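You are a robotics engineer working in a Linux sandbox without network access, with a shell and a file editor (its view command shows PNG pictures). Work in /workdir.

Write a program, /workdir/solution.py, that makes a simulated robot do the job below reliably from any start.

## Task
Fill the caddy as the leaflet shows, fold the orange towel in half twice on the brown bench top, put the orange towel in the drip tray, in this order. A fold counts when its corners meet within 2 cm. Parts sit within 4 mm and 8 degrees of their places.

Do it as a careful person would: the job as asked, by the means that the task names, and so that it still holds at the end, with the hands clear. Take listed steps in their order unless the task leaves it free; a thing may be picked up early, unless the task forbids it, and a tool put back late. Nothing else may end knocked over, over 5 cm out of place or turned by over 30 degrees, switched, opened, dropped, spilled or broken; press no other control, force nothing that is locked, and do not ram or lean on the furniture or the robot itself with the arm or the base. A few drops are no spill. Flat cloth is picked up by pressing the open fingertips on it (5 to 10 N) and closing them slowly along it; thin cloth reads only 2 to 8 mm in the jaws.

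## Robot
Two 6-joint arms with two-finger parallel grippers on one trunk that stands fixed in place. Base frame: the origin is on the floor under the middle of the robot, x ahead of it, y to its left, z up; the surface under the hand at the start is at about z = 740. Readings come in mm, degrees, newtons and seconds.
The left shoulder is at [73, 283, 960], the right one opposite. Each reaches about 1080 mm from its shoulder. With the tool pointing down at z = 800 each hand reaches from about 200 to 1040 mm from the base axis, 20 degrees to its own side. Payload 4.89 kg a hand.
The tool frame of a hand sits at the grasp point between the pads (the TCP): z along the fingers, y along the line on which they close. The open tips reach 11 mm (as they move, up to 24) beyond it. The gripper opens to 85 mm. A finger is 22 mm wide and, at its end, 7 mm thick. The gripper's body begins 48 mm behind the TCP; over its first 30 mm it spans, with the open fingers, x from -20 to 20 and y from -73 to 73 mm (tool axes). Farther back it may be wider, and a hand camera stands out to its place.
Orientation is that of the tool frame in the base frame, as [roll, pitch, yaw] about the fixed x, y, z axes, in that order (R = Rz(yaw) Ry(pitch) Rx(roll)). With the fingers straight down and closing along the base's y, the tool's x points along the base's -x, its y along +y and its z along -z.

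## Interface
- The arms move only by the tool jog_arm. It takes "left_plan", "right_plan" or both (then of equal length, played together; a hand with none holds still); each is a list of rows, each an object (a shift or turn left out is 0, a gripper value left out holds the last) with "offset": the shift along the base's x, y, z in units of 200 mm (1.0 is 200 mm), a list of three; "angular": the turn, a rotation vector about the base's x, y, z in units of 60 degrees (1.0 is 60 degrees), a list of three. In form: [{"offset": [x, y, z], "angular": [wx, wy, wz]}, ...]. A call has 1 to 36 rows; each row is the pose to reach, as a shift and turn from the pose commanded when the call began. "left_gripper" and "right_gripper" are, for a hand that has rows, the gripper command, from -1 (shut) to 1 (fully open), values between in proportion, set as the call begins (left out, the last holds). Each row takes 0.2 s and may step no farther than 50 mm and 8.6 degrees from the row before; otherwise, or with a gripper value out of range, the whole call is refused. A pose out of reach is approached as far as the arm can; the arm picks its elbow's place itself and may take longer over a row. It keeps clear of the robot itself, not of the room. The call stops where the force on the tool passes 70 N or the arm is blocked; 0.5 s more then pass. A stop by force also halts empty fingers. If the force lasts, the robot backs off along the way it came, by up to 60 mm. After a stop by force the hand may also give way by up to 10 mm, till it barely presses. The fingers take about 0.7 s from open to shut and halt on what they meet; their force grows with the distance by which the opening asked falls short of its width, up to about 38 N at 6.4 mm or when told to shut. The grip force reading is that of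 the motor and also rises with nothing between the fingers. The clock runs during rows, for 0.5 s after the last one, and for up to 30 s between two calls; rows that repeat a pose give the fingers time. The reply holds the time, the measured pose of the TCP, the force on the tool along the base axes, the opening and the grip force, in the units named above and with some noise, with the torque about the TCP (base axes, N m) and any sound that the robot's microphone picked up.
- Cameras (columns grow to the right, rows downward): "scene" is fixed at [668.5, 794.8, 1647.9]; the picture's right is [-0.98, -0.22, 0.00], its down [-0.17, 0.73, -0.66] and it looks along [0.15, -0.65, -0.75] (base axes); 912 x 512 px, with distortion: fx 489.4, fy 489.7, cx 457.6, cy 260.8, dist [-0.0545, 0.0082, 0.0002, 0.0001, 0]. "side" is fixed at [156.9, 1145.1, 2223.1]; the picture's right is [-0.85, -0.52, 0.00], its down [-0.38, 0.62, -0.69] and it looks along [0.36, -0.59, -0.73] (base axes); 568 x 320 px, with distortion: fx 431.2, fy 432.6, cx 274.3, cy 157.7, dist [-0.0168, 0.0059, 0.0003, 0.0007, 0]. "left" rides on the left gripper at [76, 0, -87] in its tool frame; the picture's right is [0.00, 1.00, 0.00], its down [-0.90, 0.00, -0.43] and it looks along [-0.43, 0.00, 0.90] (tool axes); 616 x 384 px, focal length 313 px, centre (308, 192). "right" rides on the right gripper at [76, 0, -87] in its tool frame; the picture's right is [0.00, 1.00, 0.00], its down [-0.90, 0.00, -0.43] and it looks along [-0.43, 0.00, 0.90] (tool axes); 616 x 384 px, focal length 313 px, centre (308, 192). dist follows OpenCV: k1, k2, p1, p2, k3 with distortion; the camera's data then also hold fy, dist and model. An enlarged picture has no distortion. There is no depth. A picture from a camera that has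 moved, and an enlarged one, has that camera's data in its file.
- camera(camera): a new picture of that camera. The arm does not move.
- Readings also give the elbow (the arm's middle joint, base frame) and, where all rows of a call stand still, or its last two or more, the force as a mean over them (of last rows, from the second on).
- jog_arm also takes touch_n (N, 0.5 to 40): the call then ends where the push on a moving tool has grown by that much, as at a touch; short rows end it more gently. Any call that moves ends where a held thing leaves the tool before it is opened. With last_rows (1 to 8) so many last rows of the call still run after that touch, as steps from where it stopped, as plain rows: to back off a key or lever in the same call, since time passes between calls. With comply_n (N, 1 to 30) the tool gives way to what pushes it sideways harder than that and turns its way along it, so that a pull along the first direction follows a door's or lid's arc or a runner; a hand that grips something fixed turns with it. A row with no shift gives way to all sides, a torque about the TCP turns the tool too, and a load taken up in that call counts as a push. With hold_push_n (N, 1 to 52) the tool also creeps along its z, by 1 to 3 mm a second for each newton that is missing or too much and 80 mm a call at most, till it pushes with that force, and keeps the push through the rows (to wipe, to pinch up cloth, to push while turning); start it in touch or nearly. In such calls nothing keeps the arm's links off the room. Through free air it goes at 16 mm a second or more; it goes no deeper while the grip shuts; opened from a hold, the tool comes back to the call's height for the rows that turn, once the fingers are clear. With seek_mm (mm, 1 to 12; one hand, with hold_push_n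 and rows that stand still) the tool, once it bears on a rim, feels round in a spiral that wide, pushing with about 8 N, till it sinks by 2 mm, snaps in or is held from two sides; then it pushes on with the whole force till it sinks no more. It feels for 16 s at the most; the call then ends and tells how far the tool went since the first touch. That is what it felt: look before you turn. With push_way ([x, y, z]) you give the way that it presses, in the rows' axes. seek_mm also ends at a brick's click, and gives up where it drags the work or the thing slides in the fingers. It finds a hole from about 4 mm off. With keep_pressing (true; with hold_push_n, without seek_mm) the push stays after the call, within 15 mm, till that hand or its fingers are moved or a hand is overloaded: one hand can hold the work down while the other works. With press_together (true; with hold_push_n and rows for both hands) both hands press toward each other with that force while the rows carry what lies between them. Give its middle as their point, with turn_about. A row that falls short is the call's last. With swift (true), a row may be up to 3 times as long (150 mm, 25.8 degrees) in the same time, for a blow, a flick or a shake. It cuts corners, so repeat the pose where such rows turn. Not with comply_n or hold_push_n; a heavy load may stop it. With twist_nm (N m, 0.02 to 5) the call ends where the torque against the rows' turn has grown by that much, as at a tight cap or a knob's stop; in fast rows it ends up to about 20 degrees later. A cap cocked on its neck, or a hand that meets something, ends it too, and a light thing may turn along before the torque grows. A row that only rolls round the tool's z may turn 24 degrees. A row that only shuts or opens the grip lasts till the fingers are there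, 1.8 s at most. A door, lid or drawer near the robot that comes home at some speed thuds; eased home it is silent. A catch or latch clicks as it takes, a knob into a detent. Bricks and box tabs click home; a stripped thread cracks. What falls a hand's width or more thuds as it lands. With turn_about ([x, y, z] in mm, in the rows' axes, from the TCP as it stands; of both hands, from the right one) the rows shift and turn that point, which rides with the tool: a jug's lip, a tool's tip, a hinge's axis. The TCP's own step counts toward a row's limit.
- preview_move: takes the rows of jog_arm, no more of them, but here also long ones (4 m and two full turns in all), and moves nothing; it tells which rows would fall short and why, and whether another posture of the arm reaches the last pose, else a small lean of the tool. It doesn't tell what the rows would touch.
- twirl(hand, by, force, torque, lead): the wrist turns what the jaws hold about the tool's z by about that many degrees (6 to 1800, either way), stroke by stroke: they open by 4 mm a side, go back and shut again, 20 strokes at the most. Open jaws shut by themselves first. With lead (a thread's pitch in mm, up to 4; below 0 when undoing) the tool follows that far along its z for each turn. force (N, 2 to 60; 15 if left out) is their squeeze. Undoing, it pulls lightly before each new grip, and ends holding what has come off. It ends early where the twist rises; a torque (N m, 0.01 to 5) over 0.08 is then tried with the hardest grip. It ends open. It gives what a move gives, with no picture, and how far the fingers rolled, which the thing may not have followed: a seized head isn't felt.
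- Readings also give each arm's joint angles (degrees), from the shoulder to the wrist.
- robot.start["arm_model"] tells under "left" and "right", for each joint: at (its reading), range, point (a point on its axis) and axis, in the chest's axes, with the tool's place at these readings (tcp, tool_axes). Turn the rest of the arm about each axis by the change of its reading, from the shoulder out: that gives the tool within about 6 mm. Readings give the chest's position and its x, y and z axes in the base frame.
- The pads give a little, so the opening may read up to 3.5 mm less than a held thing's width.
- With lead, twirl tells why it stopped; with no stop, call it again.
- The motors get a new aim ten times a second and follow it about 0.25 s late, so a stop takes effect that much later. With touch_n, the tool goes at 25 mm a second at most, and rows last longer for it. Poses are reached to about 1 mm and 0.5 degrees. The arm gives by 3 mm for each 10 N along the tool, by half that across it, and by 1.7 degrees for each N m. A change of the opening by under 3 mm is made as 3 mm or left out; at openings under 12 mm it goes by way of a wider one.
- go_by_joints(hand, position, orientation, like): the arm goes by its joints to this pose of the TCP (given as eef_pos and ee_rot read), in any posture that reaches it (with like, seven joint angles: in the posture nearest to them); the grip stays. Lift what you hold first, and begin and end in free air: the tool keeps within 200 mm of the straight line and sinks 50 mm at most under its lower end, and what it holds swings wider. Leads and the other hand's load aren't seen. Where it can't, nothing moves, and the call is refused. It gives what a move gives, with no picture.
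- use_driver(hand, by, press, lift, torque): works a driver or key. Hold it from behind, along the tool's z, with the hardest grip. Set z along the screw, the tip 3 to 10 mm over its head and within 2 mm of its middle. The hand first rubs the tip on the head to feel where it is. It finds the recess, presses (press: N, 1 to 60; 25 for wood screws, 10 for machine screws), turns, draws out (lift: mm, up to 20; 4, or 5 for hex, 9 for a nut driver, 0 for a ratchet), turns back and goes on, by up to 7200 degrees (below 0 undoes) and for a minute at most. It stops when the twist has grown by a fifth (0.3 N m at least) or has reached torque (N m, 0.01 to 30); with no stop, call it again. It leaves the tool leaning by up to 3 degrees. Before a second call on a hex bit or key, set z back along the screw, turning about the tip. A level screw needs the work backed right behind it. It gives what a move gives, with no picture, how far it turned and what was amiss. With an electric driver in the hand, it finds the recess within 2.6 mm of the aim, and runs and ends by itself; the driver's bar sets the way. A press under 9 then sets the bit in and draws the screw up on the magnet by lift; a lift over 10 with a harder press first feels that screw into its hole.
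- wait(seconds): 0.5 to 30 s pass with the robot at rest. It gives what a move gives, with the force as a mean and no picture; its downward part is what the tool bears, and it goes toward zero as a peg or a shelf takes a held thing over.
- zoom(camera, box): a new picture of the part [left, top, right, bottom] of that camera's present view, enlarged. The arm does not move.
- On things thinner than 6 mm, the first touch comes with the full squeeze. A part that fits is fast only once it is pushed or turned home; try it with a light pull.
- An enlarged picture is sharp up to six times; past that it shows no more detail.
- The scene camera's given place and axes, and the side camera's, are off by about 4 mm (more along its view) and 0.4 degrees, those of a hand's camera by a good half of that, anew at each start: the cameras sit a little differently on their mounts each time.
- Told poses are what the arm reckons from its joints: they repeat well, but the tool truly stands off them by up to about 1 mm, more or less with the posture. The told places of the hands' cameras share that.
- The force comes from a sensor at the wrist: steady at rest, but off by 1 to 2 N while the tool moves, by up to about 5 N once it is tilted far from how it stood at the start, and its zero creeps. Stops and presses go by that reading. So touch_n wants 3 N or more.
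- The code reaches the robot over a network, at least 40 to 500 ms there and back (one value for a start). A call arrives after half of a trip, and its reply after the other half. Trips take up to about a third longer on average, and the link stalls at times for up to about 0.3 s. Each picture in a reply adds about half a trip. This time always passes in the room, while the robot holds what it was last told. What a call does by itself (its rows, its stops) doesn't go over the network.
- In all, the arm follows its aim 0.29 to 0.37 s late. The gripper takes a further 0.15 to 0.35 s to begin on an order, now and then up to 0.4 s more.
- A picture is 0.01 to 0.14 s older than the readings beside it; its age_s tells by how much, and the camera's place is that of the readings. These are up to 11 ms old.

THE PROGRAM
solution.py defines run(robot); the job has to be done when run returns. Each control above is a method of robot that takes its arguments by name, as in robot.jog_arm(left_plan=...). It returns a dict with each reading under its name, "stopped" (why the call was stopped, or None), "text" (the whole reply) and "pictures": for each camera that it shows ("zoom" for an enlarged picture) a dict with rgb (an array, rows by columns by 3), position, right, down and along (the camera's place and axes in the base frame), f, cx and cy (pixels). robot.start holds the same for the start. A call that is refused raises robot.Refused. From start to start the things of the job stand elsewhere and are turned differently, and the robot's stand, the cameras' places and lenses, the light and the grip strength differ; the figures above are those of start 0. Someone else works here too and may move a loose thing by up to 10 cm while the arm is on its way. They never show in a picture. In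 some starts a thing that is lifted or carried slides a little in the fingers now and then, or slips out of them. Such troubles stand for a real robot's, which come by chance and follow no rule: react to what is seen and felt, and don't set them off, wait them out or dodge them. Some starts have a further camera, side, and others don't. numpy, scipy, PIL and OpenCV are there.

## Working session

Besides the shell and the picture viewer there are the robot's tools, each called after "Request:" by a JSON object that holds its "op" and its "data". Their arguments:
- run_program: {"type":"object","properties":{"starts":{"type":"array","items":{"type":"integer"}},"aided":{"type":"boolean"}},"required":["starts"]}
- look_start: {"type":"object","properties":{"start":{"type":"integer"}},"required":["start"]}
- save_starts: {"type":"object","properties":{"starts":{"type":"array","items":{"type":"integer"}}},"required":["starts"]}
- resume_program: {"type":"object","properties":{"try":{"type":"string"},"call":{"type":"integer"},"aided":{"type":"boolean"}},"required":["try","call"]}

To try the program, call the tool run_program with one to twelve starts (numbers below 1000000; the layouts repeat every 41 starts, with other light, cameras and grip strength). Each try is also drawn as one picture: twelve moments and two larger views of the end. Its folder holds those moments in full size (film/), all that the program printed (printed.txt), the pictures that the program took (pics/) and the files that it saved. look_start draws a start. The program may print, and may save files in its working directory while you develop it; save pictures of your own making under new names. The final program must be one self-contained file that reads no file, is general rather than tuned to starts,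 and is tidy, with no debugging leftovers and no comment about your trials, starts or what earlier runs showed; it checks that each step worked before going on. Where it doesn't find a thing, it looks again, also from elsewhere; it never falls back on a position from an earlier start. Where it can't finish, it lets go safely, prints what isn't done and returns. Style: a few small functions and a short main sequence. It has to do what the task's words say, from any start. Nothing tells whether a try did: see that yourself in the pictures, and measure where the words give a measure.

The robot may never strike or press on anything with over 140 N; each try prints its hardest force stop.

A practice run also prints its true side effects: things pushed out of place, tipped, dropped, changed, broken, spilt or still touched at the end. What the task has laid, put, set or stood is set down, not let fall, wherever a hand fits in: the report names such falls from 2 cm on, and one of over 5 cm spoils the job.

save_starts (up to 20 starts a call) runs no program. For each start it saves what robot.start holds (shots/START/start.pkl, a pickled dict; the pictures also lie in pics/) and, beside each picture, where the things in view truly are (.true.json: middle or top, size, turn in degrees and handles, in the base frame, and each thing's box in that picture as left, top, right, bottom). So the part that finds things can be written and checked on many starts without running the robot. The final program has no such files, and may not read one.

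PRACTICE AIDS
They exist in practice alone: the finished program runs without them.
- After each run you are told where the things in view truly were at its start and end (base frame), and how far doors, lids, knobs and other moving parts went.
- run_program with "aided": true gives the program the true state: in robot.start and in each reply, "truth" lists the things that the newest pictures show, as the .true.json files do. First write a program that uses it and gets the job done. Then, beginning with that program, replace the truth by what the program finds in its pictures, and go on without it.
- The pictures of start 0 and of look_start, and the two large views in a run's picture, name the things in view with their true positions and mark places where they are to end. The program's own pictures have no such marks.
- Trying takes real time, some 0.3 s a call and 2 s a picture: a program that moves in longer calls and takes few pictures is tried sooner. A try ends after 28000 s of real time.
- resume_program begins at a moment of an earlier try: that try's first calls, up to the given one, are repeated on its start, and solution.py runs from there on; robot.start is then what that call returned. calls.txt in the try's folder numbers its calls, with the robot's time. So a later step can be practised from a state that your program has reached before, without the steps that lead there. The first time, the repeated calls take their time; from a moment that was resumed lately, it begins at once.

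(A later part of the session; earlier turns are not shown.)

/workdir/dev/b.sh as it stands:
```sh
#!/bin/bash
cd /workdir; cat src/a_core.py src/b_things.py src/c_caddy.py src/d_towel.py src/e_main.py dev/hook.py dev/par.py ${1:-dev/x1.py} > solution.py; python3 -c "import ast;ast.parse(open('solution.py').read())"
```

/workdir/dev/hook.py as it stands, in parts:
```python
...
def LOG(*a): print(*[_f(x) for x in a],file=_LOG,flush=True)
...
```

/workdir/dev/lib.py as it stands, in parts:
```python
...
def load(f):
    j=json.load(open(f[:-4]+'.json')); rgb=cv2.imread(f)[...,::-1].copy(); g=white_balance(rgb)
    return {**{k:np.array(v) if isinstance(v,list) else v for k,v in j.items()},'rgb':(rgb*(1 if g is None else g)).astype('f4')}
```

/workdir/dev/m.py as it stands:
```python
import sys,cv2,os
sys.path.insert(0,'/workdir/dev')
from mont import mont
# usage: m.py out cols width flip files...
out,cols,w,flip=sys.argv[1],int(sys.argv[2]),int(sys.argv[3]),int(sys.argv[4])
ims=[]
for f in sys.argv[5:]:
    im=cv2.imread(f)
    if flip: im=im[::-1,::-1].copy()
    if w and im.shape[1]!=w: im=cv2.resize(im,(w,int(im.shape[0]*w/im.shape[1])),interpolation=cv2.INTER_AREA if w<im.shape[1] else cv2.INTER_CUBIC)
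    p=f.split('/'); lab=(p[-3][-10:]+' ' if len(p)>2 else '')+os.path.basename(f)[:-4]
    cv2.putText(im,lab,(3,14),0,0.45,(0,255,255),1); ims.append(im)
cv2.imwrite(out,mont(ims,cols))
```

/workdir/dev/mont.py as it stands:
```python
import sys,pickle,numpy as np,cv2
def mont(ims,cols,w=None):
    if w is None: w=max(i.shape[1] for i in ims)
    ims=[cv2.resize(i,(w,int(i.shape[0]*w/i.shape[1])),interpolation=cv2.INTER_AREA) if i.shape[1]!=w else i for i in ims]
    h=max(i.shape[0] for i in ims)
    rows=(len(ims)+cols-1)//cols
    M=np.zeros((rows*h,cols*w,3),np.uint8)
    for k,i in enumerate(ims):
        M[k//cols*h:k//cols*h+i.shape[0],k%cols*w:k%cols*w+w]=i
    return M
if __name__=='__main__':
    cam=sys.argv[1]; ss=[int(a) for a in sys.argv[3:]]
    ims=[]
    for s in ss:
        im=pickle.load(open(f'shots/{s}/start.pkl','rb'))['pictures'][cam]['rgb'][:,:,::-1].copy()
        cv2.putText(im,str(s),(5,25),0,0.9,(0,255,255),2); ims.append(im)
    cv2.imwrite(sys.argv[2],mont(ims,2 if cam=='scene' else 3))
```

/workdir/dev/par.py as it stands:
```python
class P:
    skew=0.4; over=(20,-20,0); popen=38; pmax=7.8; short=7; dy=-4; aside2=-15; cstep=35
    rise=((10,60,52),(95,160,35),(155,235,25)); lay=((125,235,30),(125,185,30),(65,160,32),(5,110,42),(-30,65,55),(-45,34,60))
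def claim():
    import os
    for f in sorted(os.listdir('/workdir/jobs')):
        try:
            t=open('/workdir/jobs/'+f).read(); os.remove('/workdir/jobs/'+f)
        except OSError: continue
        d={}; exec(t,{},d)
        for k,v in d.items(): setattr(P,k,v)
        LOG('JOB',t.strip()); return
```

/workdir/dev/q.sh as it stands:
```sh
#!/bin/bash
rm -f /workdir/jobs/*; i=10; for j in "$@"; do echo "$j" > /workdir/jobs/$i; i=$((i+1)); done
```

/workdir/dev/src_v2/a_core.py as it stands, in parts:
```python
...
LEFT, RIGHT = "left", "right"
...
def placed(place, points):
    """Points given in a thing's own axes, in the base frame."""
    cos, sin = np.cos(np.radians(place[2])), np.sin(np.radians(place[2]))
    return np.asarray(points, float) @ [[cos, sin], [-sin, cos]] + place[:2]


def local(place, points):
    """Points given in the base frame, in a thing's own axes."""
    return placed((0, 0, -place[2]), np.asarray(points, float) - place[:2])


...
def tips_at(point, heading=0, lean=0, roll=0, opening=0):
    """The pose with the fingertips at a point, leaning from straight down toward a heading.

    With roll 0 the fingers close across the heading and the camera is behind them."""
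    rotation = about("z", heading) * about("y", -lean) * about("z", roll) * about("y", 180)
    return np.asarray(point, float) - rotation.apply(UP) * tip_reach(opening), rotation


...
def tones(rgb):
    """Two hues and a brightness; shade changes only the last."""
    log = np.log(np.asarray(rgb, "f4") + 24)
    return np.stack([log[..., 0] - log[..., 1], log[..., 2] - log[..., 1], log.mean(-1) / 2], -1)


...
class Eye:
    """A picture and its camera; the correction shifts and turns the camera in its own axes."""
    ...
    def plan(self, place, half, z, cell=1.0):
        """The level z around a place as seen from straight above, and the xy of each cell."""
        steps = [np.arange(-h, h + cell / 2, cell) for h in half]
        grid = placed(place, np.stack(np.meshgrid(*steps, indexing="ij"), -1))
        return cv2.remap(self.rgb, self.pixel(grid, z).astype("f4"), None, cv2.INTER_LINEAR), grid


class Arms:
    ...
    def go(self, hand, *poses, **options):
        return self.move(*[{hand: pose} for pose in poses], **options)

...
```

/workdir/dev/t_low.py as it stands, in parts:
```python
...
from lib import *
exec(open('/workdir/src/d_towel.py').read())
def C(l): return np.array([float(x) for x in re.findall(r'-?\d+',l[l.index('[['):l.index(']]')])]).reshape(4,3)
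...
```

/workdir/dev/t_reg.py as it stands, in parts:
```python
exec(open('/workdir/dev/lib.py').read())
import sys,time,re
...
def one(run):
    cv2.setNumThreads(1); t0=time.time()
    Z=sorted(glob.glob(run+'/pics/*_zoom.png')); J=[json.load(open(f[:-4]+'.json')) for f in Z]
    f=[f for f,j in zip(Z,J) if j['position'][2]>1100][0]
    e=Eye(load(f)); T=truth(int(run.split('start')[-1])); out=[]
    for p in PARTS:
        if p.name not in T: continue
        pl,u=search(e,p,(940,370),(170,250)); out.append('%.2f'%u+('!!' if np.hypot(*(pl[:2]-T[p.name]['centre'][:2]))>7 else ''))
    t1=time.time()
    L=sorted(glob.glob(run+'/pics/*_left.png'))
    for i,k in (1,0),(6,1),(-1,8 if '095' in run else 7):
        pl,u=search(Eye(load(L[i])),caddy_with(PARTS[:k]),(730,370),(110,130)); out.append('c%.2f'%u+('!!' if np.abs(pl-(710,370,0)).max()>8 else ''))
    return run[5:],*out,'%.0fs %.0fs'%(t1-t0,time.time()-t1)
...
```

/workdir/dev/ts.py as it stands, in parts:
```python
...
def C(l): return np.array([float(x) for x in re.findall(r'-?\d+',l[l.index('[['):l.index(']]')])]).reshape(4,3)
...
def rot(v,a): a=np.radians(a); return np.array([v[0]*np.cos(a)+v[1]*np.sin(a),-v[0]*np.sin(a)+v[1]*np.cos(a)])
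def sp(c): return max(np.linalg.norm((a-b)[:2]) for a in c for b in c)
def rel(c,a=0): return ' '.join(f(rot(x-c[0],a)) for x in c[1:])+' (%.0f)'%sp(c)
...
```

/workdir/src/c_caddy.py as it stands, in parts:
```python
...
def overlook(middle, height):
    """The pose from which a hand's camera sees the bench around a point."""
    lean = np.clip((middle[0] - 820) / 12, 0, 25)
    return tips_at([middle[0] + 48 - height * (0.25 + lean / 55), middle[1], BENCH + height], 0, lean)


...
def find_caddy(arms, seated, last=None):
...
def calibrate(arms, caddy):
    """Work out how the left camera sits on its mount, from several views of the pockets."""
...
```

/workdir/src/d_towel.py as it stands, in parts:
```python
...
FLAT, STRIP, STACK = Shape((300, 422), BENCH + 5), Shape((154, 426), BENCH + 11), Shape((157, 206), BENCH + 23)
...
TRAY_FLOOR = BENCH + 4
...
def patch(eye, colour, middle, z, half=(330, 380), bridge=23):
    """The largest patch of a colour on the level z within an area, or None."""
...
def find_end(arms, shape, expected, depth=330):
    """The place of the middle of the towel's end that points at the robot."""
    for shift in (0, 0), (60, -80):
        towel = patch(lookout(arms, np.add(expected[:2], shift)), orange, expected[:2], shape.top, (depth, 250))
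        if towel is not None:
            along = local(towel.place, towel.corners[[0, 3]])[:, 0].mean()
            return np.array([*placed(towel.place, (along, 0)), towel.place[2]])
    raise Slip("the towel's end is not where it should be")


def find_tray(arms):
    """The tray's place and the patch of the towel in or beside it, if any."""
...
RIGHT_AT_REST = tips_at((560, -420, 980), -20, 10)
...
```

```bash
cd /workdir; cat dev/hook.py; cat runs/104_start176/log.txt | cut -c1-220 | tail -n +1 | head -120; ls runs/104_start176 runs/104_start176/pics
```

```text
def _f(v):
    if isinstance(v,Thing): return v.name
    if isinstance(v,Shape): return {300:'FLAT',154:'STRIP',157:'STACK',230:'TRAY'}[v.sides[0]]
    if isinstance(v,(tuple,list,np.ndarray)): return '['+' '.join(_f(x) for x in v)+']'
    if isinstance(v,(float,np.floating)): return f'{v:.2f}' if abs(v)<1 else f'{v:.0f}' if abs(v)>20 else f'{v:.1f}'
    return str(v)
_LOG=open('log.txt','w')
def LOG(*a): print(*[_f(x) for x in a],file=_LOG,flush=True)
SC={}
def spread(C): return round(max(np.linalg.norm((a-c)[:2]) for a in C for c in C),1)
def tell(tag,r):
    for t in r.get('truth',[]):
        if t['name']=='drip': SC['tray']=np.array([*t['top'][:2],t['yaw']+90])
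    for t in r.get('truth',[]):
        if 'towel' in t['name']:
            C=np.array(t['own_corners']); LOG('   TRUE',tag,C.astype(int),'top',t['top_z'],*(['spread',spread(C)] if spread(C)<100 else [])); return C
_play=Arms.play
def play(self,rows,grip=None,**o):
    ok=_play(self,rows,grip,**o); r=self.reading
    for ln in r['text'].split('\n'):
        if 'as much as was asked' not in ln and 'stops so far' not in ln and 'touch' not in ln and not any(ln.startswith(k) for k in('time','left_','right_','chest','left joints','right joints')): LOG('    #',r['time'],ln[:160])
    if grip==0: LOG('grip',*[self.opening(h) for h in rows[0]])
    if 'touch_n' in o: LOG('  touch',self.pose(list(rows[0])[0])[0])
    return ok
Arms.play=play
def _picture(self,hand,box=None,_p=Arms.picture):
    class R:
        def zoom(s,**k):
            r=rob.zoom(**k)
            if SC.get('on'): tell('',r)
            return r
        def camera(s,**k):
            r=rob.camera(**k)
            if SC.get('on'): tell('',r)
            return r
    rob=self.robot; self.robot=R()
    try: return _p(self,hand,box)
    finally: self.robot=rob
Arms.picture=_picture
def _wrap(name,pre=None,post=None):
    f=globals()[name]
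    def g(*a,**k):
        if pre: LOG(*pre(*a,**k))
        try: r=f(*a,**k)
        except Trouble as t:
            if not hasattr(t,'seen'): t.seen=1; LOG('!',name,t)
            raise
        if post: LOG(*post(r,*a,**k))
        return r
    globals()[name]=g
def _on(*a): SC['on']=1; return ['@towel']
_wrap('find_caddy',post=lambda r,*a:['caddy',r])
_wrap('calibrate',post=lambda r,a,c:['calibrate',r,a.correction[LEFT]])
_wrap('stow',lambda a,p,*x:['=====',p.name,a.reading['time']],lambda r,*a:['stowed',r])
_wrap('find_parts',post=lambda r,*a:['parts',*['%s@%.0f,%.0f'%(p.name[-4:],*x[:2]) for p,x,f in r]])
_wrap('choose_grasp',post=lambda r,*a:['grasp',list(r)])
_wrap('inspect',post=lambda r,a,p,g,pl,fl:['inspect',r,None if r is None else r-pl])
_wrap('take',post=lambda r,*a:['pick True'])
_wrap('front_edge',_on,lambda r,a:['edge',r])
_wrap('find_towel',post=lambda r,a:['towel',r[0],*r[1]])
_wrap('find_end',post=lambda r,a,s,e,d=330:['end' if d==330 else 'lower',r])
_wrap('find_tray',post=lambda r,a:['tray',r[0],SC.get('tray',r[0])-r[0],*(r[1] or [])])
_wrap('patch',post=lambda r,e,c,m,z,**k:['  follow',*(r or [None])[1:]] if k else ['']) if 0 else None
_wrap('follow_tray',post=lambda r,a,p:['followed',r-p])
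_wrap('smooth',lambda *a:['@smooth'])
_wrap('first_fold',post=lambda *a:['@fold1'])
_wrap('turn_strip',post=lambda *a:['@turned'])
_wrap('second_fold',post=lambda *a:['@fold2'])
_wrap('carry_to_tray',post=lambda *a:['@laid'])
_wrap('fold_towel'); _wrap('put_in_tray')
_patch=patch
def patch(*a,**k):
    r=_patch(*a,**k)
    if 'bridge' in k: LOG('  follow',*(r or [0,None])[1:])
    return r
def _seats(r,arms):
    if 'truth' not in arms.robot.start: return ['filled',r]
    T={t['name']:t for t in arms.robot.camera(camera=LEFT)['truth']}; c=T['spares caddy']; c=np.array([*c['centre'][:2],c['yaw']+90]); out=['seats caddy',c]
    for p in PARTS:
        t=T.get(p.name)
        out.append(p.name[-4:]+':'+('?' if not t else '%.1f,%.0f,%d%s'%(np.hypot(*(t['centre'][:2]-pocket_place(c,p)[:2])),wrap(t['yaw']+90-c[2],p.period) if p.period else 0,t['foot_top_z'][0]-750,'T%d'%t['tilt'] if t['tilt'] else '')))
    return out
_wrap('fill_caddy',post=_seats)
_wrap('touch_down',post=lambda r,*a:['felt',r])
caddy [709 373 0.10]
calibrate True [-1.7 2.1 -5.8 0.01 -0.07 0.06]
@towel
   TRUE  [[671 -225 743] [944 -225 743] [953 192 743] [657 194 744]] top 769
edge 586
   TRUE  [[671 -225 743] [944 -225 743] [953 192 743] [657 194 744]] top 769
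towel FLAT [[672 -223] [945 -222] [953 198] [656 197]] [806 -26 0.32] [297 450] 0.90
@smooth
   TRUE  [[636 -223 743] [934 -228 743] [943 191 743] [644 194 744]] top 745
towel FLAT [[637 -222] [934 -224] [942 196] [642 197]] [790 -13.5 -0.89] [303 423] 0.97
grip 4.5 3.8
@fold1
   TRUE  [[604 -222 749] [605 -221 743] [600 196 744] [599 195 750]] top 777
towel STRIP [[605 -221] [753 -220] [729 197] [596 198]] [670 -11.7 1.5] [155 424] 0.92
@turned
   TRUE  [[978 -140 749] [976 -140 743] [562 -126 739] [564 -129 746]] top 784
towel STRIP [[578 -129] [979 -137] [983 15.8] [606 13.2]] [776 -59 -0.59] [415 156] 0.93
   TRUE  [[978 -140 749] [976 -140 743] [562 -126 739] [564 -129 746]] top 784
end [574 -56 -0.71]
   TRUE  [[971 -139 749] [970 -139 743] [555 -130 732] [556 -133 739]] top 783
end [580 -60 0.00]
   TRUE  [[956 -140 749] [955 -139 743] [549 -130 715] [547 -133 724]] top 779
end [551 -62 0.24]
   TRUE  [[956 -140 749] [955 -139 743] [555 -128 720] [553 -131 730]] top 780
end [562 -59 -0.47]
grip 5.2
   TRUE  [[625 -142 743] [623 -135 749] [897 -128 946] [906 -132 948]] top 956
lower [619 -61 2.7]
@fold2
   TRUE  [[625 -142 743] [623 -135 749] [606 -132 753] [608 -136 759]] top 774 spread 22
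towel STACK [[608 -134] [797 -141] [802 28] [604 11.2]] [702 -52 -2.7] [205 173] 0.84
   TRUE  [[625 -142 743] [623 -135 749] [606 -132 753] [608 -136 759]] top 774 spread 22
tray [895 -393 12.5] [2.7 1.5 0.47]
   TRUE  [[625 -142 743] [623 -135 749] [606 -132 753] [608 -136 759]] top 774 spread 22
towel STACK [[608 -133] [796 -140] [800 28] [603 13.8]] [701 -52 -2.8] [204 174] 0.84
   TRUE  [[625 -142 743] [623 -135 749] [606 -132 753] [608 -136 759]] top 774 spread 22
end [604 -59 0.78]
   TRUE  [[585 -143 743] [583 -137 749] [566 -134 752] [568 -138 759]] top 774 spread 21
end [567 -58 -0.36]
grip 7.7
   TRUE  [[1006 -447 969] [1030 -441 978] [1027 -440 994] [1036 -441 1000]] top 1000 spread 31
  follow [901 -392 12.9] [297 254] 0.95
followed [0.00 0.00 0.00]
@laid
   TRUE  [[856 -484 747] [849 -479 752] [840 -481 758] [849 -484 765]] top 781 spread 16.3
tray [895 -393 12.5] [2.8 2.0 0.47] [[837 -486] [1043 -453] [1015 -306] [821 -341]] [927 -396 9.2] [212 152] 0.93
runs/104_start176:
calls.txt
film
film.png
log.txt
pics
printed.txt
solution.py

runs/104_start176/pics:
000_left.json
000_left.png
000_right.json
000_right.png
000_scene.json
000_scene.png
000_side.json
000_side.png
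002_left.json
002_left.png
004_left.json
004_left.png
007_left.json
007_left.png
009_left.json
009_left.png
012_left.json
012_left.png
017_zoom.json
017_zoom.png
019_zoom.json
019_zoom.png
032_zoom.json
032_zoom.png
049_zoom.json
049_zoom.png
062_zoom.json
062_zoom.png
065_zoom.json
065_zoom.png
076_zoom.json
076_zoom.png
087_zoom.json
087_zoom.png
097_zoom.json
097_zoom.png
108_zoom.json
108_zoom.png
116_zoom.json
116_zoom.png
118_right.json
118_right.png
122_zoom.json
122_zoom.png
124_zoom.json
124_zoom.png
134_zoom.json
134_zoom.png
141_zoom.json
141_zoom.png
149_right.json
149_right.png
```

```bash
cd /workdir; p=runs/104_start176/pics; python3 dev/m.py v/a.png 3 560 0 $p/049_zoom.png $p/062_zoom.png $p/076_zoom.png $p/087_zoom.png $p/097_zoom.png $p/116_zoom.png; for d in runs/100_* runs/104_*; do echo $d $(grep -A2 '@turned' $d/log.txt | tail -2 | cut -c1-150| tr '\n' ' '); done
```

```text
runs/100_start135 TRUE [[976 -132 749] [976 -132 743] [564 -132 737] [565 -134 746]] top 753 towel STRIP [[568 -133] [976 -133] [976 21] [565 16.9]] [771 -59 0.53] [412 156] 0.96
runs/100_start139 TRUE [[975 -139 749] [976 -138 743] [565 -124 738] [564 -127 745]] top 752 towel STRIP [[571 -126] [978 -136] [981 16.7] [571 22]] [775 -58 -0.99] [413 159] 0.94
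runs/100_start147 TRUE [[978 -133 749] [978 -131 743] [565 -132 738] [565 -134 745]] top 752 towel STRIP [[570 -132] [978 -134] [978 21] [567 17.9]] [773 -59 0.33] [412 158] 0.96
runs/100_start148 TRUE [[978 -133 749] [978 -133 743] [566 -134 738] [566 -137 746]] top 752 towel STRIP [[571 -132] [978 -133] [977 20] [568 14.9]] [774 -59 0.54] [413 155] 0.96
runs/100_start149 TRUE [[978 -135 749] [978 -135 743] [566 -132 738] [567 -135 746]] top 752 towel STRIP [[571 -131] [980 -135] [981 20] [568 16.9]] [775 -59 0.28] [415 156] 0.96
runs/100_start150 TRUE [[978 -138 749] [976 -138 743] [564 -131 738] [566 -135 746]] top 752 towel STRIP [[572 -131] [979 -138] [980 14.9] [570 16.1]] [775 -61 -0.33] [411 156] 0.96
runs/100_start151 TRUE [[979 -130 749] [978 -131 743] [564 -132 737] [566 -135 746]] top 752 towel STRIP [[570 -131] [979 -131] [977 22] [567 17.8]] [774 -57 0.62] [412 155] 0.97
runs/100_start152 TRUE [[979 -129 749] [979 -128 743] [567 -134 738] [567 -136 746]] top 753 towel STRIP [[571 -130] [979 -128] [977 24] [567 16.8]] [774 -55 0.91] [413 156] 0.96
runs/100_start164 TRUE [[977 -145 749] [977 -144 743] [564 -124 738] [565 -129 746]] top 753 towel STRIP [[573 -127] [980 -143] [988 9.0] [573 21]] [778 -60 -1.9] [416 155] 0.96
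runs/100_start165 TRUE [[977 -137 749] [975 -139 743] [564 -131 737] [565 -133 747]] top 752 towel STRIP [[570 -131] [978 -135] [980 16.9] [568 19.1]] [774 -60 -0.32] [413 157] 0.95
runs/104_start166 TRUE [[978 -133 749] [977 -134 743] [563 -129 737] [564 -133 746]] top 754 towel STRIP [[569 -131] [977 -137] [979 16.9] [568 17.1]] [774 -60 -0.16] [413 158] 0.96
runs/104_start167 TRUE [[975 -140 749] [975 -139 743] [564 -125 738] [565 -129 746]] top 752 towel STRIP [[572 -128] [978 -140] [982 12.3] [572 17.8]] [776 -60 -1.2] [411 155] 0.96
runs/104_start168 TRUE [[978 -135 749] [977 -135 743] [564 -132 737] [566 -135 746]] top 753 towel STRIP [[569 -131] [977 -137] [979 17.0] [567 17.0]] [773 -60 -0.16] [414 157] 0.96
runs/104_start169 TRUE [[978 -133 749] [977 -133 743] [565 -131 738] [566 -134 746]] top 752 towel STRIP [[571 -130] [979 -133] [978 21] [568 17.0]] [774 -57 0.18] [413 156] 0.96
runs/104_start170 TRUE [[979 -138 749] [977 -138 743] [564 -130 737] [566 -134 747]] top 753 towel STRIP [[571 -131] [979 -139] [979 14.7] [569 17.2]] [774 -62 -0.50] [412 156] 0.96
runs/104_start171 TRUE [[976 -138 749] [977 -137 743] [567 -131 738] [567 -134 745]] top 752 towel STRIP [[575 -133] [980 -139] [982 14.9] [571 15.1]] [777 -62 -0.34] [412 157] 0.95
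runs/104_start172 TRUE [[978 -134 749] [977 -134 743] [563 -130 737] [564 -132 746]] top 752 towel STRIP [[568 -129] [978 -133] [978 19.4] [567 22]] [773 -58 -0.31] [414 157] 0.95
runs/104_start173 TRUE [[976 -138 749] [975 -138 743] [562 -128 737] [563 -131 745]] top 752 towel STRIP [[567 -128] [975 -138] [978 14.8] [568 20]] [772 -59 -0.84] [413 155] 0.97
runs/104_start174 TRUE [[976 -140 749] [976 -139 743] [562 -126 737] [562 -129 745]] top 752 towel STRIP [[568 -126] [977 -139] [980 14.5] [569 22]] [774 -59 -1.2] [414 157] 0.95
runs/104_start175 TRUE [[978 -141 749] [979 -140 743] [567 -132 738] [566 -134 745]] top 752 towel STRIP [[575 -132] [981 -138] [983 15.7] [570 17.2]] [776 -61 -0.48] [413 156] 0.96
runs/104_start176 TRUE [[978 -140 749] [976 -140 743] [562 -126 739] [564 -129 746]] top 784 towel STRIP [[578 -129] [979 -137] [983 15.8] [606 13.2]] [776 -59 -0.59] [415 156] 0.93
runs/104_start177 TRUE [[975 -136 749] [976 -135 743] [564 -130 737] [565 -133 746]] top 753 towel STRIP [[570 -129] [975 -136] [977 17.0] [568 16.1]] [772 -59 -0.17] [411 158] 0.95
```

View /workdir/v/a.png

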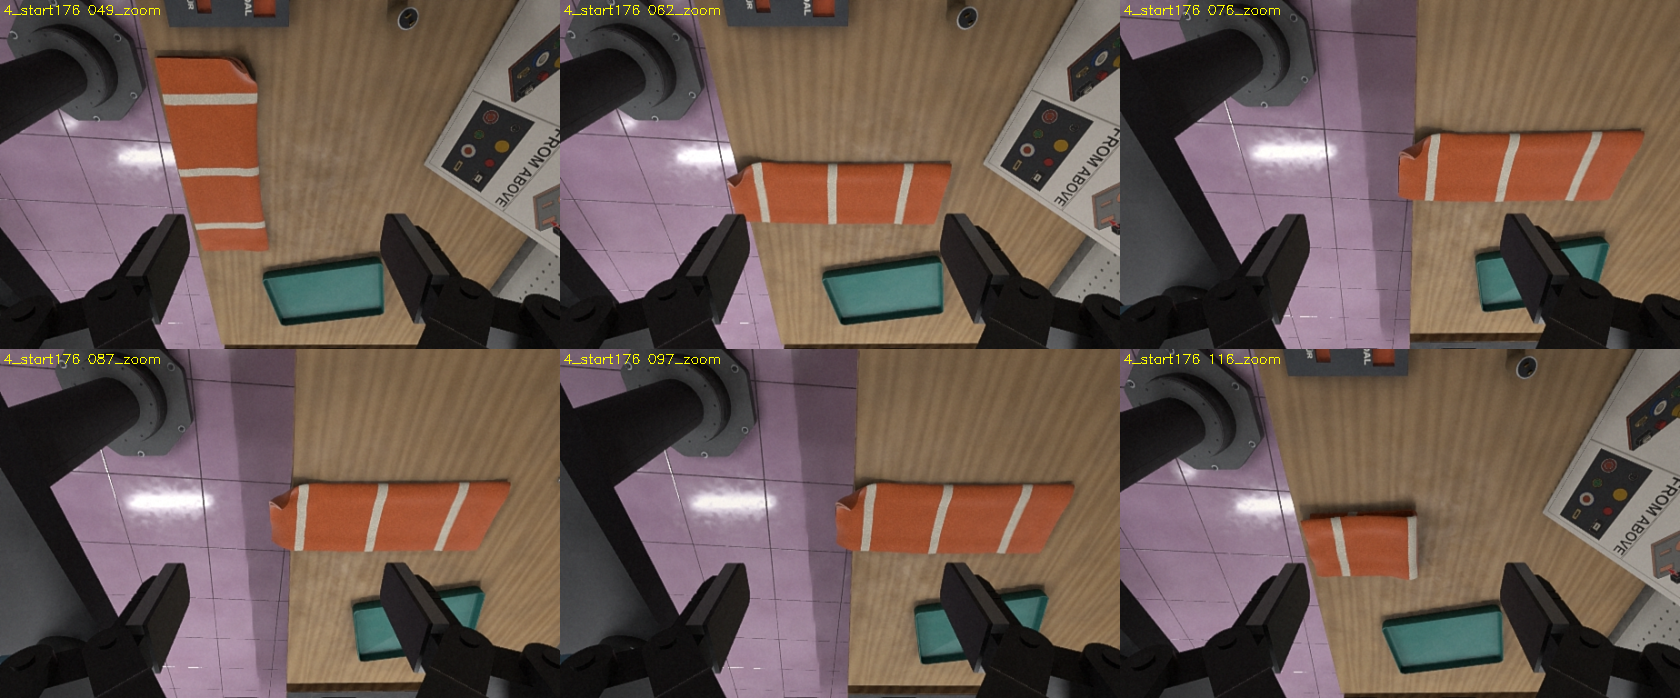

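```bash
cd /workdir; cat dev/m.py; python3 - <<'F'
import cv2,glob,json,numpy as np
ims=[]
for s in (177,173,170,175,166,174):
    f=sorted(glob.glob(f'runs/104_start{s}/pics/*_right.png'))[-1]
    im=cv2.imread(f); 
    b=im.astype(int); m=((b[...,2]-b[...,1]>60)&(b[...,2]>120)).astype('u1'); ys,xs=np.nonzero(m)
    cx,cy=int(np.median(xs)),int(np.median(ys))
    c=cv2.resize(im[max(cy-90,0):cy+90,max(cx-100,0):cx+100],(560,504),interpolation=cv2.INTER_CUBIC); cv2.putText(c,str(s),(5,20),0,0.7,(0,255,255),2); ims.append(c)
cv2.imwrite('v/a.png',np.vstack([np.hstack(ims[:3]),np.hstack(ims[3:])]))
F
```

```text
import sys,cv2,os
sys.path.insert(0,'/workdir/dev')
from mont import mont
# usage: m.py out cols width flip files...
out,cols,w,flip=sys.argv[1],int(sys.argv[2]),int(sys.argv[3]),int(sys.argv[4])
ims=[]
for f in sys.argv[5:]:
    im=cv2.imread(f)
    if flip: im=im[::-1,::-1].copy()
    if w and im.shape[1]!=w: im=cv2.resize(im,(w,int(im.shape[0]*w/im.shape[1])),interpolation=cv2.INTER_AREA if w<im.shape[1] else cv2.INTER_CUBIC)
    p=f.split('/'); lab=(p[-3][-10:]+' ' if len(p)>2 else '')+os.path.basename(f)[:-4]
    cv2.putText(im,lab,(3,14),0,0.45,(0,255,255),1); ims.append(im)
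cv2.imwrite(out,mont(ims,cols))
```

View /workdir/v/a.png

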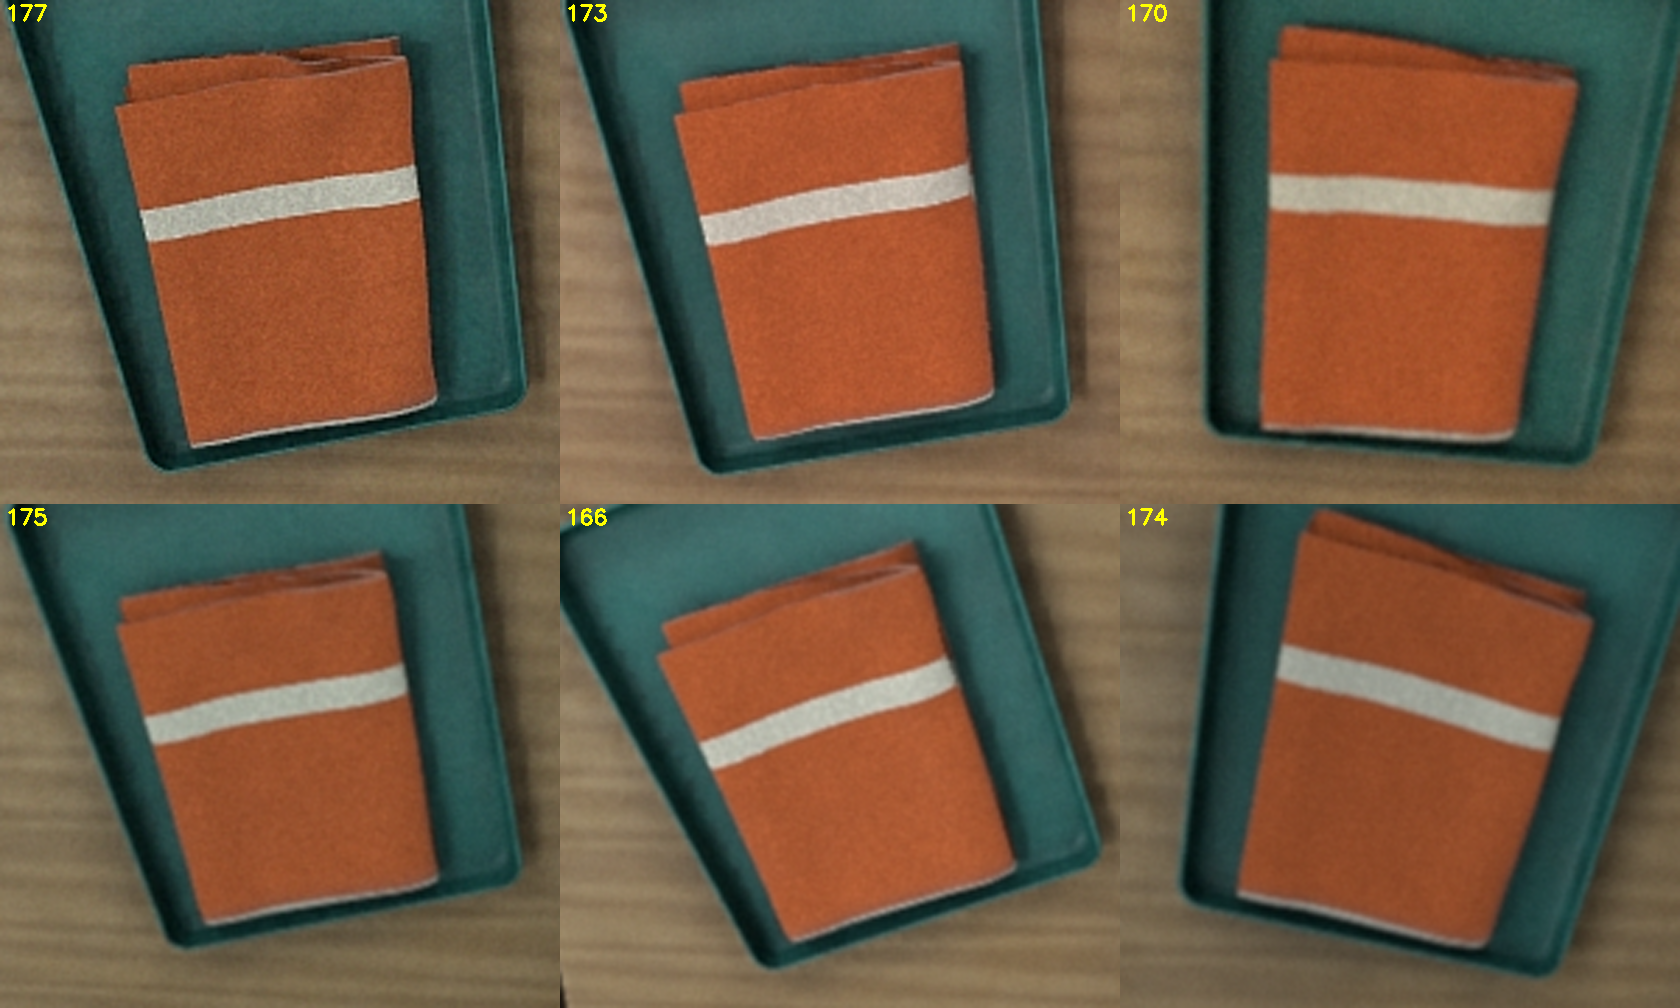

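```bash
cd /workdir; grep -l 'JOB.*aside2' runs/*/log.txt | sed 's/runs.\([0-9]*\)_.*/\1/' | sort -u | tr '\n' ' '; echo; for n in $(grep -l 'JOB.*aside2' runs/*/log.txt | sed 's/runs.\([0-9]*\)_.*/\1/' | sort -u); do python3 dev/ts.py $n 2>/dev/null | grep aside2 | sed 's/g[0-9.]*\/[0-9.]* F1.*| F2/F2/' | cut -c1-230; done
```

```text
059 060 061 062 064 066 071 072 073 074 081 082 083 084 085 086 087 088 089 093 
059_start7 src='054_start7';stage=3;aside2=-30 | F2 -1,3 -7,9 4,2 (13) e e
060_start7 src='054_start7';stage=3;aside2=-45 | F2 -1,3 -7,9 4,2 (13) e e
061_start4 src='054_start4';stage=3;aside2=-30 | F2 -3,9 -3,14 0,8 (14) e e
062_start4 src='054_start4';stage=3;aside2=-45 | F2 -3,9 -3,14 0,8 (14) e e
064_start7 src='054_start7';stage=3;aside2=8 | F2 -1,3 -7,9 4,2 (13) e e
066_start4 src='054_start4';stage=3;aside2=8 | F2 -3,9 -3,14 0,8 (14) e e
071_start4 src='067_start4';stage=2;flip=1;aside2=0 e | F2 10,20 10,19 11,17 (22) e e
072_start9 src='067_start9';stage=2;flip=1;aside2=0 e | F2 4,8 3,15 0,12 (15) e e
073_start7 src='067_start7';stage=2;flip=1;aside2=0 e | F2 8,17 7,15 7,14 (19) e e
074_start7 src='067_start7';lean2=72;aside2=-15 e e
081_start4 src='067_start4';stage=3;lean2=72;aside2=-15 | F2 -1,6 -4,7 4,1 (10) e e
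082_start9 src='067_start9';stage=3;lean2=72;aside2=-15 | F2 -3,10 -4,8 2,2 (10) e e
083_start7 src='067_start7';stage=3;lean2=72;aside2=-15 | F2 -1,3 -4,6 6,0 (12) e e
084_start4 src='067_start4';stage=3;lean2=78;aside2=-15 | F2 -1,6 -4,7 4,1 (10) e e
085_start9 src='067_start9';stage=3;lean2=78;aside2=-15 | F2 -3,10 -4,8 2,2 (10) e e
086_start7 src='067_start7';stage=3;lean2=78;aside2=-15 | F2 -1,3 -4,6 6,0 (12) e e
087_start4 src='067_start4';stage=3;lean2=72;aside2=-24 | F2 -1,6 -4,7 4,1 (10) e e
088_start9 src='067_start9';stage=3;lean2=72;aside2=-24 | F2 -3,10 -4,8 2,2 (10) e e
089_start7 src='067_start7';stage=3;lean2=72;aside2=-24 | F2 -1,3 -4,6 6,0 (12) e e
093_start7 src='067_start7';stage=3;over2=34;lean2=74;aside2=-32 | F2 -1,3 -4,6 6,0 (12) e e e
```

```bash
cd /workdir; grep -h '^JOB' runs/09*/log.txt runs/08*/log.txt | sort | uniq -c | sort -rn | cut -c1-200 | head -60
```

```text
     10 JOB rise=((10,60,50),(95,160,25),(155,235,5));lay=((125,235,5),(125,185,5),(65,160,15),(5,110,35),(-30,65,55),(-45,34,60))
      6 JOB v='B';lay=((125,235,30),(120,190,30),(45,165,34),(-15,112,45),(-42,64,56),(-52,34,60))
      6 JOB v='A';rise=((10,60,55),(95,160,42),(150,235,36));lay=((110,235,40),(110,178,40),(45,150,43),(-10,105,50),(-35,62,57),(-45,34,60))
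      6 JOB skew=0.7
      6 JOB skew=0.1
      4 JOB v='S';skew=1.5
      4 JOB v='CS';skew=1.5;lay=((112,235,30),(112,185,30),(57,155,32),(2,105,42),(-27,62,55),(-40,34,60))
      4 JOB v='C';lay=((112,235,30),(112,185,30),(57,155,32),(2,105,42),(-27,62,55),(-40,34,60))
      1 JOB stage=3;src='067_start7';lean2=62;lift=((15,60,42),(95,160,15),(155,235,0));lay=((125,235,0),(125,185,0),(65,160,15),(5,110,35),(-30,65,55),(-45,34,60))
      1 JOB src='067_start9';stage=3;lean2=78;aside2=-15
      1 JOB src='067_start9';stage=3;lean2=72;aside2=-24
      1 JOB src='067_start9';stage=3;lean2=72;aside2=-15
      1 JOB src='067_start7';stage=3;over2=44;lean2=74;z2=11
      1 JOB src='067_start7';stage=3;over2=34;lean2=74;aside2=-32
      1 JOB src='067_start7';stage=3;over2=34;lean2=74
      1 JOB src='067_start7';stage=3;lean2=78;aside2=-15
      1 JOB src='067_start7';stage=3;lean2=74;cstep=45
      1 JOB src='067_start7';stage=3;lean2=72;aside2=-24
      1 JOB src='067_start7';stage=3;lean2=72;aside2=-15
      1 JOB src='067_start4';stage=3;lean2=78;aside2=-15
      1 JOB src='067_start4';stage=3;lean2=72;aside2=-24
      1 JOB src='067_start4';stage=3;lean2=72;aside2=-15
```

```bash
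cd /workdir; for n in 059 060 061 062 064 066 081 082 083 084 085 086 087 088 089 090 091 092 093; do for d in runs/${n}_*; do echo $d $(grep '^JOB' $d/log.txt | cut -c1-80) $(grep TRUE $d/log.txt | tail -1 | cut -c1-150); done; done 2>/dev/null | head -30; ls dev
```

```text
runs/059_start7 JOB src='054_start7';stage=3;aside2=-30 TRUE tray [[772 -528 747] [766 -523 752] [766 -521 759] [786 -526 766]] top 782 spread 21
runs/060_start7 JOB src='054_start7';stage=3;aside2=-45 TRUE tray [[774 -528 747] [773 -523 753] [770 -521 759] [788 -528 766]] top 779 spread 19.3
runs/061_start4 JOB src='054_start4';stage=3;aside2=-30 TRUE tray [[850 -504 747] [839 -495 753] [844 -488 759] [859 -493 766]] top 784 spread 20
runs/062_start4 JOB src='054_start4';stage=3;aside2=-45 TRUE tray [[845 -502 747] [838 -493 753] [842 -489 759] [859 -494 766]] top 779 spread 21
runs/064_start7 JOB src='054_start7';stage=3;aside2=8 TRUE tray [[776 -521 747] [774 -518 753] [774 -519 759] [791 -523 766]] top 776 spread 17.7
runs/066_start4 JOB src='054_start4';stage=3;aside2=8 TRUE tray [[855 -495 747] [845 -488 753] [848 -486 759] [862 -488 765]] top 782 spread 17.0
runs/081_start4 JOB src='067_start4';stage=3;lean2=72;aside2=-15 TRUE tray [[856 -502 747] [849 -499 753] [857 -496 759] [870 -498 766]] top 784 spread 21
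runs/082_start9 JOB src='067_start9';stage=3;lean2=72;aside2=-15 TRUE tray [[756 -485 747] [749 -474 753] [752 -477 759] [768 -483 766]] top 778 spread 21
runs/083_start7 JOB src='067_start7';stage=3;lean2=72;aside2=-15 TRUE tray [[773 -524 747] [768 -521 752] [772 -521 759] [789 -525 766]] top 777 spread 21
runs/084_start4 JOB src='067_start4';stage=3;lean2=78;aside2=-15 TRUE tray [[852 -504 747] [864 -497 753] [864 -497 759] [877 -497 768]] top 784 spread 26
runs/085_start9 JOB src='067_start9';stage=3;lean2=78;aside2=-15 TRUE tray [[760 -488 747] [753 -479 753] [759 -480 759] [772 -485 766]] top 780 spread 19.9
runs/086_start7 JOB src='067_start7';stage=3;lean2=78;aside2=-15 TRUE tray [[772 -524 747] [767 -520 753] [774 -518 759] [789 -524 766]] top 785 spread 22
runs/087_start4 JOB src='067_start4';stage=3;lean2=72;aside2=-24 TRUE tray [[853 -503 747] [846 -498 753] [850 -497 759] [869 -497 766]] top 779 spread 23
runs/088_start9 JOB src='067_start9';stage=3;lean2=72;aside2=-24 TRUE tray [[758 -486 747] [751 -477 753] [758 -480 759] [772 -485 765]] top 777 spread 22
runs/089_start7 JOB src='067_start7';stage=3;lean2=72;aside2=-24 TRUE tray [[774 -525 747] [768 -520 753] [770 -519 759] [787 -524 766]] top 778 spread 19.4
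runs/090_start7 JOB src='067_start7';stage=3;over2=34;lean2=74 TRUE tray [[759 -529 747] [751 -524 753] [752 -522 759] [771 -529 766]] top 775 spread 21
runs/091_start7 JOB src='067_start7';stage=3;over2=44;lean2=74;z2=11 TRUE [[566 -144 700] [555 -140 705] [549 -139 712] [550 -145 731]] top 768 spread 17.7
runs/092_start7 JOB src='067_start7';stage=3;lean2=74;cstep=45 TRUE tray [[775 -526 747] [770 -523 752] [775 -521 759] [789 -526 766]] top 785 spread 19.2
runs/093_start7 JOB src='067_start7';stage=3;over2=34;lean2=74;aside2=-32 TRUE tray [[738 -524 883] [727 -523 917] [730 -522 923] [749 -528 925]] top 925 spread 23
b.sh
base.py
calib0.py
clog.py
cloth0.py
col.py
collect.py
e2.py
e3.py
e4.py
final.sh
fit0.py
grip0.py
hook.py
hook_v1.py
kin.py
l.sh
lib.py
m.py
mont.py
opt.py
pair.py
par.py
pics.py
q.sh
show.sh
solution_caddy_only.py
src_v1
src_v2
summ.py
sz.py
t2.py
t_low.py
t_rank.py
t_rank2.py
t_reg.py
t_search.py
t_survey.py
t_tray.py
tc.py
te.py
truthcut.txt
ts.py
tst.sh
x1.py
x2.py
x3.py
x4.py
x5.py
x6.py
x7.py
```

```bash
cd /workdir; cat dev/te.py | head -40; cat dev/lib.py | head -40; cat runs/104_start176/pics/065_zoom.json; sed -n 60,70p runs/104_start176/calls.txt | cut -c1-200
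```

```text
import sys,glob,re,collections
D=collections.defaultdict(list)
for N in sys.argv[1:]:
  for d in sorted(glob.glob(f'/workdir/runs/{N}_*')):
    k=0
    for l in open(d+'/log.txt'):
        if l.startswith('EXP'):
            key=l[4:l.index('c1-c0')]; v=[round(float(x)) for x in re.findall(r'-?\d+\.?\d*',l[l.index('[' ):].replace('c0',''))]
            D[key].append('%d,%d(%d,%d)%s'%(*v[:4],'*' if k==0 else '')); k+=1
for k in sorted(D): print(k,*D[k])
import glob,cv2,numpy as np,json,os
exec(open('/workdir/src/a_core.py').read()+open('/workdir/src/b_things.py').read()+open('/workdir/src/c_caddy.py').read())
def load(f):
    j=json.load(open(f[:-4]+'.json')); rgb=cv2.imread(f)[...,::-1].copy(); g=white_balance(rgb)
    return {**{k:np.array(v) if isinstance(v,list) else v for k,v in j.items()},'rgb':(rgb*(1 if g is None else g)).astype('f4')}
{"position": [562.8, 234.1, 1175.7], "right": [1.0, 0.0032, -0.0001], "down": [0.0026, -0.8134, 0.5817], "along": [0.0018, -0.5817, -0.8135], "f": 313.4, "cx": 308.0, "cy": 192.0, "age_s": 0.032}60 126.8 s jog_arm
61 128.2 s jog_arm
62 130.6 s jog_arm
63 131.9 s jog_arm
64 133.7 s jog_arm
65 136.5 s jog_arm
66 137.7 s jog_arm
67 137.8 s zoom
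68 140.6 s jog_arm
69 141.8 s jog_arm
70 143.2 s jog_arm
```

```bash
cd /workdir; cat > dev/t_end.py <<'F'
import sys,re
exec(open('/workdir/dev/lib.py').read()); exec(open('/workdir/dev/par.py').read()); exec(open('/workdir/src/d_towel.py').read())
def rimof(eye,colour,middle,z,half):
    view, grid = eye.plan((*middle, 0), half, z)
    mask = colour(tones(cv2.GaussianBlur(view, (0, 0), 1))).astype("u1")
    mask = cv2.morphologyEx(mask, cv2.MORPH_CLOSE, np.ones((23, 23)))
    c=max(cv2.findContours(mask, cv2.RETR_EXTERNAL, cv2.CHAIN_APPROX_NONE)[0],key=cv2.contourArea)
    return grid[c[:,0,1],c[:,0,0]]
for N in sys.argv[1:]:
  for d in sorted(glob.glob(f'/workdir/runs/{N}_*')):
    L=open(d+'/log.txt').read().split('\n')
    corr=np.array([float(x) for x in re.findall(r'-?\d+\.?\d*',[l for l in L if l.startswith('calibrate')][0])])
    Z=sorted(glob.glob(d+'/pics/*_zoom.png')); k=-1; out=[]; shape=STRIP
    for i,l in enumerate(L):
        if 'TRUE' in l and i+1<len(L) and not L[i+1].startswith('tray'): k+=1; T=np.array([float(x) for x in re.findall(r'-?\d+',l[l.index('[['):l.index(']]')])]).reshape(4,3)
        if l.startswith('@fold2'): shape=STACK
        if l.startswith(('end','lower')):
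            low=l.startswith('lower'); eye=Eye(load(Z[k]),corr); mid=(563,-60); half=(193 if low else 330,250)
            t=patch(eye,orange,mid,shape.top,half); own=local(t.place,rimof(eye,orange,mid,shape.top,half))
            a=local(t.place,t.corners[[0,3]])[:,0]; m=np.median(own[(abs(own[:,1])<30)&(own[:,0]<0),0])
            out.append('%s %.0f R%+.0f L%+.0f M%+.0f'%(l[0] if shape is STRIP else 'S',placed(t.place,(a.mean(),0))[0],a[0]-a.mean(),a[1]-a.mean(),m-a.mean())+(' T%+.0f'%(T[:2,0].mean()-t.corners[0][0]) if low else ''))
    print(d[-3:],' | '.join(out))
F
python3 dev/t_end.py 100 104
```

```text
135 e 563 R+1 L-1 M+1 | l 612 R-0 L+0 M-2 T+6 | S 609 R-2 L+2 M-3 | S 565 R-1 L+1 M-1
139 e 568 R+1 L-1 M+1 | l 620 R-0 L+0 M-2 T+3 | S 618 R-2 L+2 M-4 | S 566 R-1 L+1 M-2
147 e 565 R+1 L-1 M+1 | l 618 R+1 L-1 M+0 T+2 | S 613 R-1 L+1 M+2 | S 566 R-0 L+0 M-1
148 e 565 R+2 L-2 M+1 | l 620 R-0 L+0 M+0 T+2 | S 616 R-0 L+0 M+1 | S 567 R-0 L+0 M-3
149 e 567 R+1 L-1 M+1 | l 619 R-0 L+0 M-1 T+3 | S 616 R-2 L+2 M-3 | S 567 R-1 L+1 M-2
150 e 567 R+1 L-1 M+0 | l 623 R+0 L+0 M+0 T+0 | S 616 R-2 L+2 M-4 | S 569 R-0 L+0 M-3 | S 565 R-0 L+0 M-2
151 e 565 R+1 L-1 M+1 | l 620 R-0 L+0 M+0 T+2 | S 613 R-2 L+2 M-4 | S 566 R-1 L+1 M-3
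152 e 566 R+1 L-1 M+1 | l 618 R-0 L+0 M-2 T+2 | S 612 R+0 L+0 M-3 | S 568 R+0 L-0 M-2 | S 563 R+1 L-1 M-1
164 e 570 R+1 L-1 M+0 | e 566 R+0 L-0 M+1 | l 624 R+0 L-0 M+0 T-1 | S 620 R-0 L+0 M-3 | S 568 R-1 L+1 M-4
165 e 566 R+1 L-1 M+0 | l 619 R+0 L-0 M-0 T+1 | S 610 R-1 L+1 M+5 | S 567 R-1 L+1 M+1
166 e 564 R+0 L-0 M+0 | l 619 R-0 L+0 M+0 T+2 | S 614 R-0 L+0 M+2 | S 564 R-0 L+0 M-2
167 e 568 R+1 L-1 M+1 | l 621 R+0 L-0 M-0 T+0 | S 615 R-2 L+2 M-4 | S 568 R-1 L+1 M-4
168 e 565 R+0 L+0 M+0 | l 617 R+1 L-1 M-0 T+3 | S 612 R-1 L+1 M+5 | S 566 R-2 L+2 M+3
169 e 566 R+2 L-2 M+0 | l 618 R+0 L-0 M+0 T+2 | S 612 R+0 L-0 M-3 | S 565 R+1 L-1 M-1
170 e 566 R+1 L-1 M+0 | l 620 R+0 L-0 M+0 T+1 | S 615 R-3 L+3 M-4 | S 566 R-1 L+1 M-3
171 e 569 R+2 L-2 M+1 | l 623 R-0 L+0 M-0 T-1 | S 617 R-0 L+0 M+1 | S 569 R-2 L+2 M-2
172 e 564 R+1 L-1 M+1 | l 619 R+0 L+0 M+0 T+2 | S 616 R+0 L-0 M-3 | S 564 R+1 L-1 M-1
173 e 563 R+1 L-1 M+1 | l 621 R+0 L+0 M+0 T+2 | S 616 R-1 L+1 M+2 | S 567 R-0 L+0 M-3 | S 564 R-1 L+1 M-3
174 e 565 R+1 L-1 M+1 | l 620 R+0 L-0 M-0 T+2 | S 613 R-0 L+0 M+4 | S 566 R-1 L+1 M-1
175 e 569 R+2 L-2 M+1 | l 623 R+0 L-0 M-0 T-0 | S 617 R-1 L+1 M+5 | S 568 R+0 L-0 M+0
176 e 574 R-8 L+8 M-7 | e 580 R-20 L+20 M-20 | e 551 R+1 L-1 M-1 | e 562 R-4 L+4 M-6 | l 619 R-0 L+0 M-1 T+1 | S 604 R+1 L-1 M-4 | S 567 R+2 L-2 M-3
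177 e 565 R+1 L-1 M+1 | l 618 R-1 L+1 M-1 T+4 | S 613 R-2 L+2 M-3 | S 565 R-1 L+1 M-2
```

```bash
cd /workdir; sed -i 's/along = local(towel.place, towel.corners\[\[0, 3\]\])\[:, 0\].mean()/along = local(towel.place, towel.corners[[0, 3]])[:, 0].min()/' src/d_towel.py; grep -n 'along = local' src/d_towel.py
cat > dev/x8.py <<'F'
_run=run
def fill_caddy(arms):
    calibrate(arms,find_caddy(arms,[])); arms.go(LEFT,overlook((710,370),300)); return []
def nudge(arms,corner,push,inset,z,side=False,opening=0):
    if side: corner=(corner[0],corner[1],corner[2]); way=[((inset,y),h) for y,h in ((-22,70),(-22,z),(push-7,z),(-16,z),(-20,70))]
    else: way=[((x,inset),h) for x,h in ((-28,70),(-28,z),(push-11,z),(-22,z),(-26,70))]
    poses=[tips_at([*placed(corner,xy),TRAY_FLOOR+h],corner[2],opening=opening) for xy,h in way]
    arms.go(RIGHT,poses[0],grip=opening or 1)
    arms.go(RIGHT,poses[1],step=20,rest=1)
    arms.go(RIGHT,poses[2],step=5,rest=2)
    arms.go(RIGHT,*poses[3:],step=20)
_put=put_in_tray
def put_in_tray(arms,edge):
    _put(arms,edge)
    tray,towel=find_tray(arms); corner=(*towel.corners[0],towel.place[2])
    for a in P.nudges:
        nudge(arms,corner,*a); LOG('@nudge',a); find_tray(arms)
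    arms.go(RIGHT,RIGHT_AT_REST)
def run(robot):
    claim(); _run(robot)
F
cat > dev/tn.py <<'F'
import sys,glob,re,numpy as np,os
exec(open('/workdir/dev/ts.py').read().split('for N in Ns')[0])
for N in Ns:
  for d in sorted(glob.glob(f'runs/{N}_*'),key=lambda d:int(d.split('start')[1])):
    L=open(d+'/log.txt').read().split('\n'); out=[]; a=0
    def nxt(i):
        for l in L[i:]:
            if 'TRUE' in l: return l
    for i,l in enumerate(L):
        if l.startswith('tray '): a=float(l.split(']')[0].split()[-1])
        elif l.startswith('@fold2') and nxt(i): out.append('F2 (%.0f)'%sp(C(nxt(i))))
        elif l.startswith('@laid') and nxt(i): c0=C(nxt(i))[0]; out.append('| TR '+rel(C(nxt(i)),a)+' top'+nxt(i).split('top')[1].split()[0])
        elif l.startswith('@nudge') and nxt(i): out.append('\n      '+l[7:]+' c0 '+f(rot(C(nxt(i))[0]-c0,a))+' | '+rel(C(nxt(i)),a)+' z%d'%C(nxt(i))[3,2]+' top'+nxt(i).split('top')[1].split()[0])
        elif l.startswith('    #') or l.startswith('!'): out.append('{'+l.strip()[:90]+'}')
    print(d[9:],*out)
F
dev/b.sh dev/x8.py
A="nudges=[(8,12,3),(14,12,3),(7,15,3,True)]"; B="nudges=[(11,6,2),(17,6,2)]"; C="nudges=[(11,20,6),(17,20,6)]"
dev/q.sh "$A" "$B" "$C" "$A" "$B" "$C"
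```

```text
76:            along = local(towel.place, towel.corners[[0, 3]])[:, 0].min()
```

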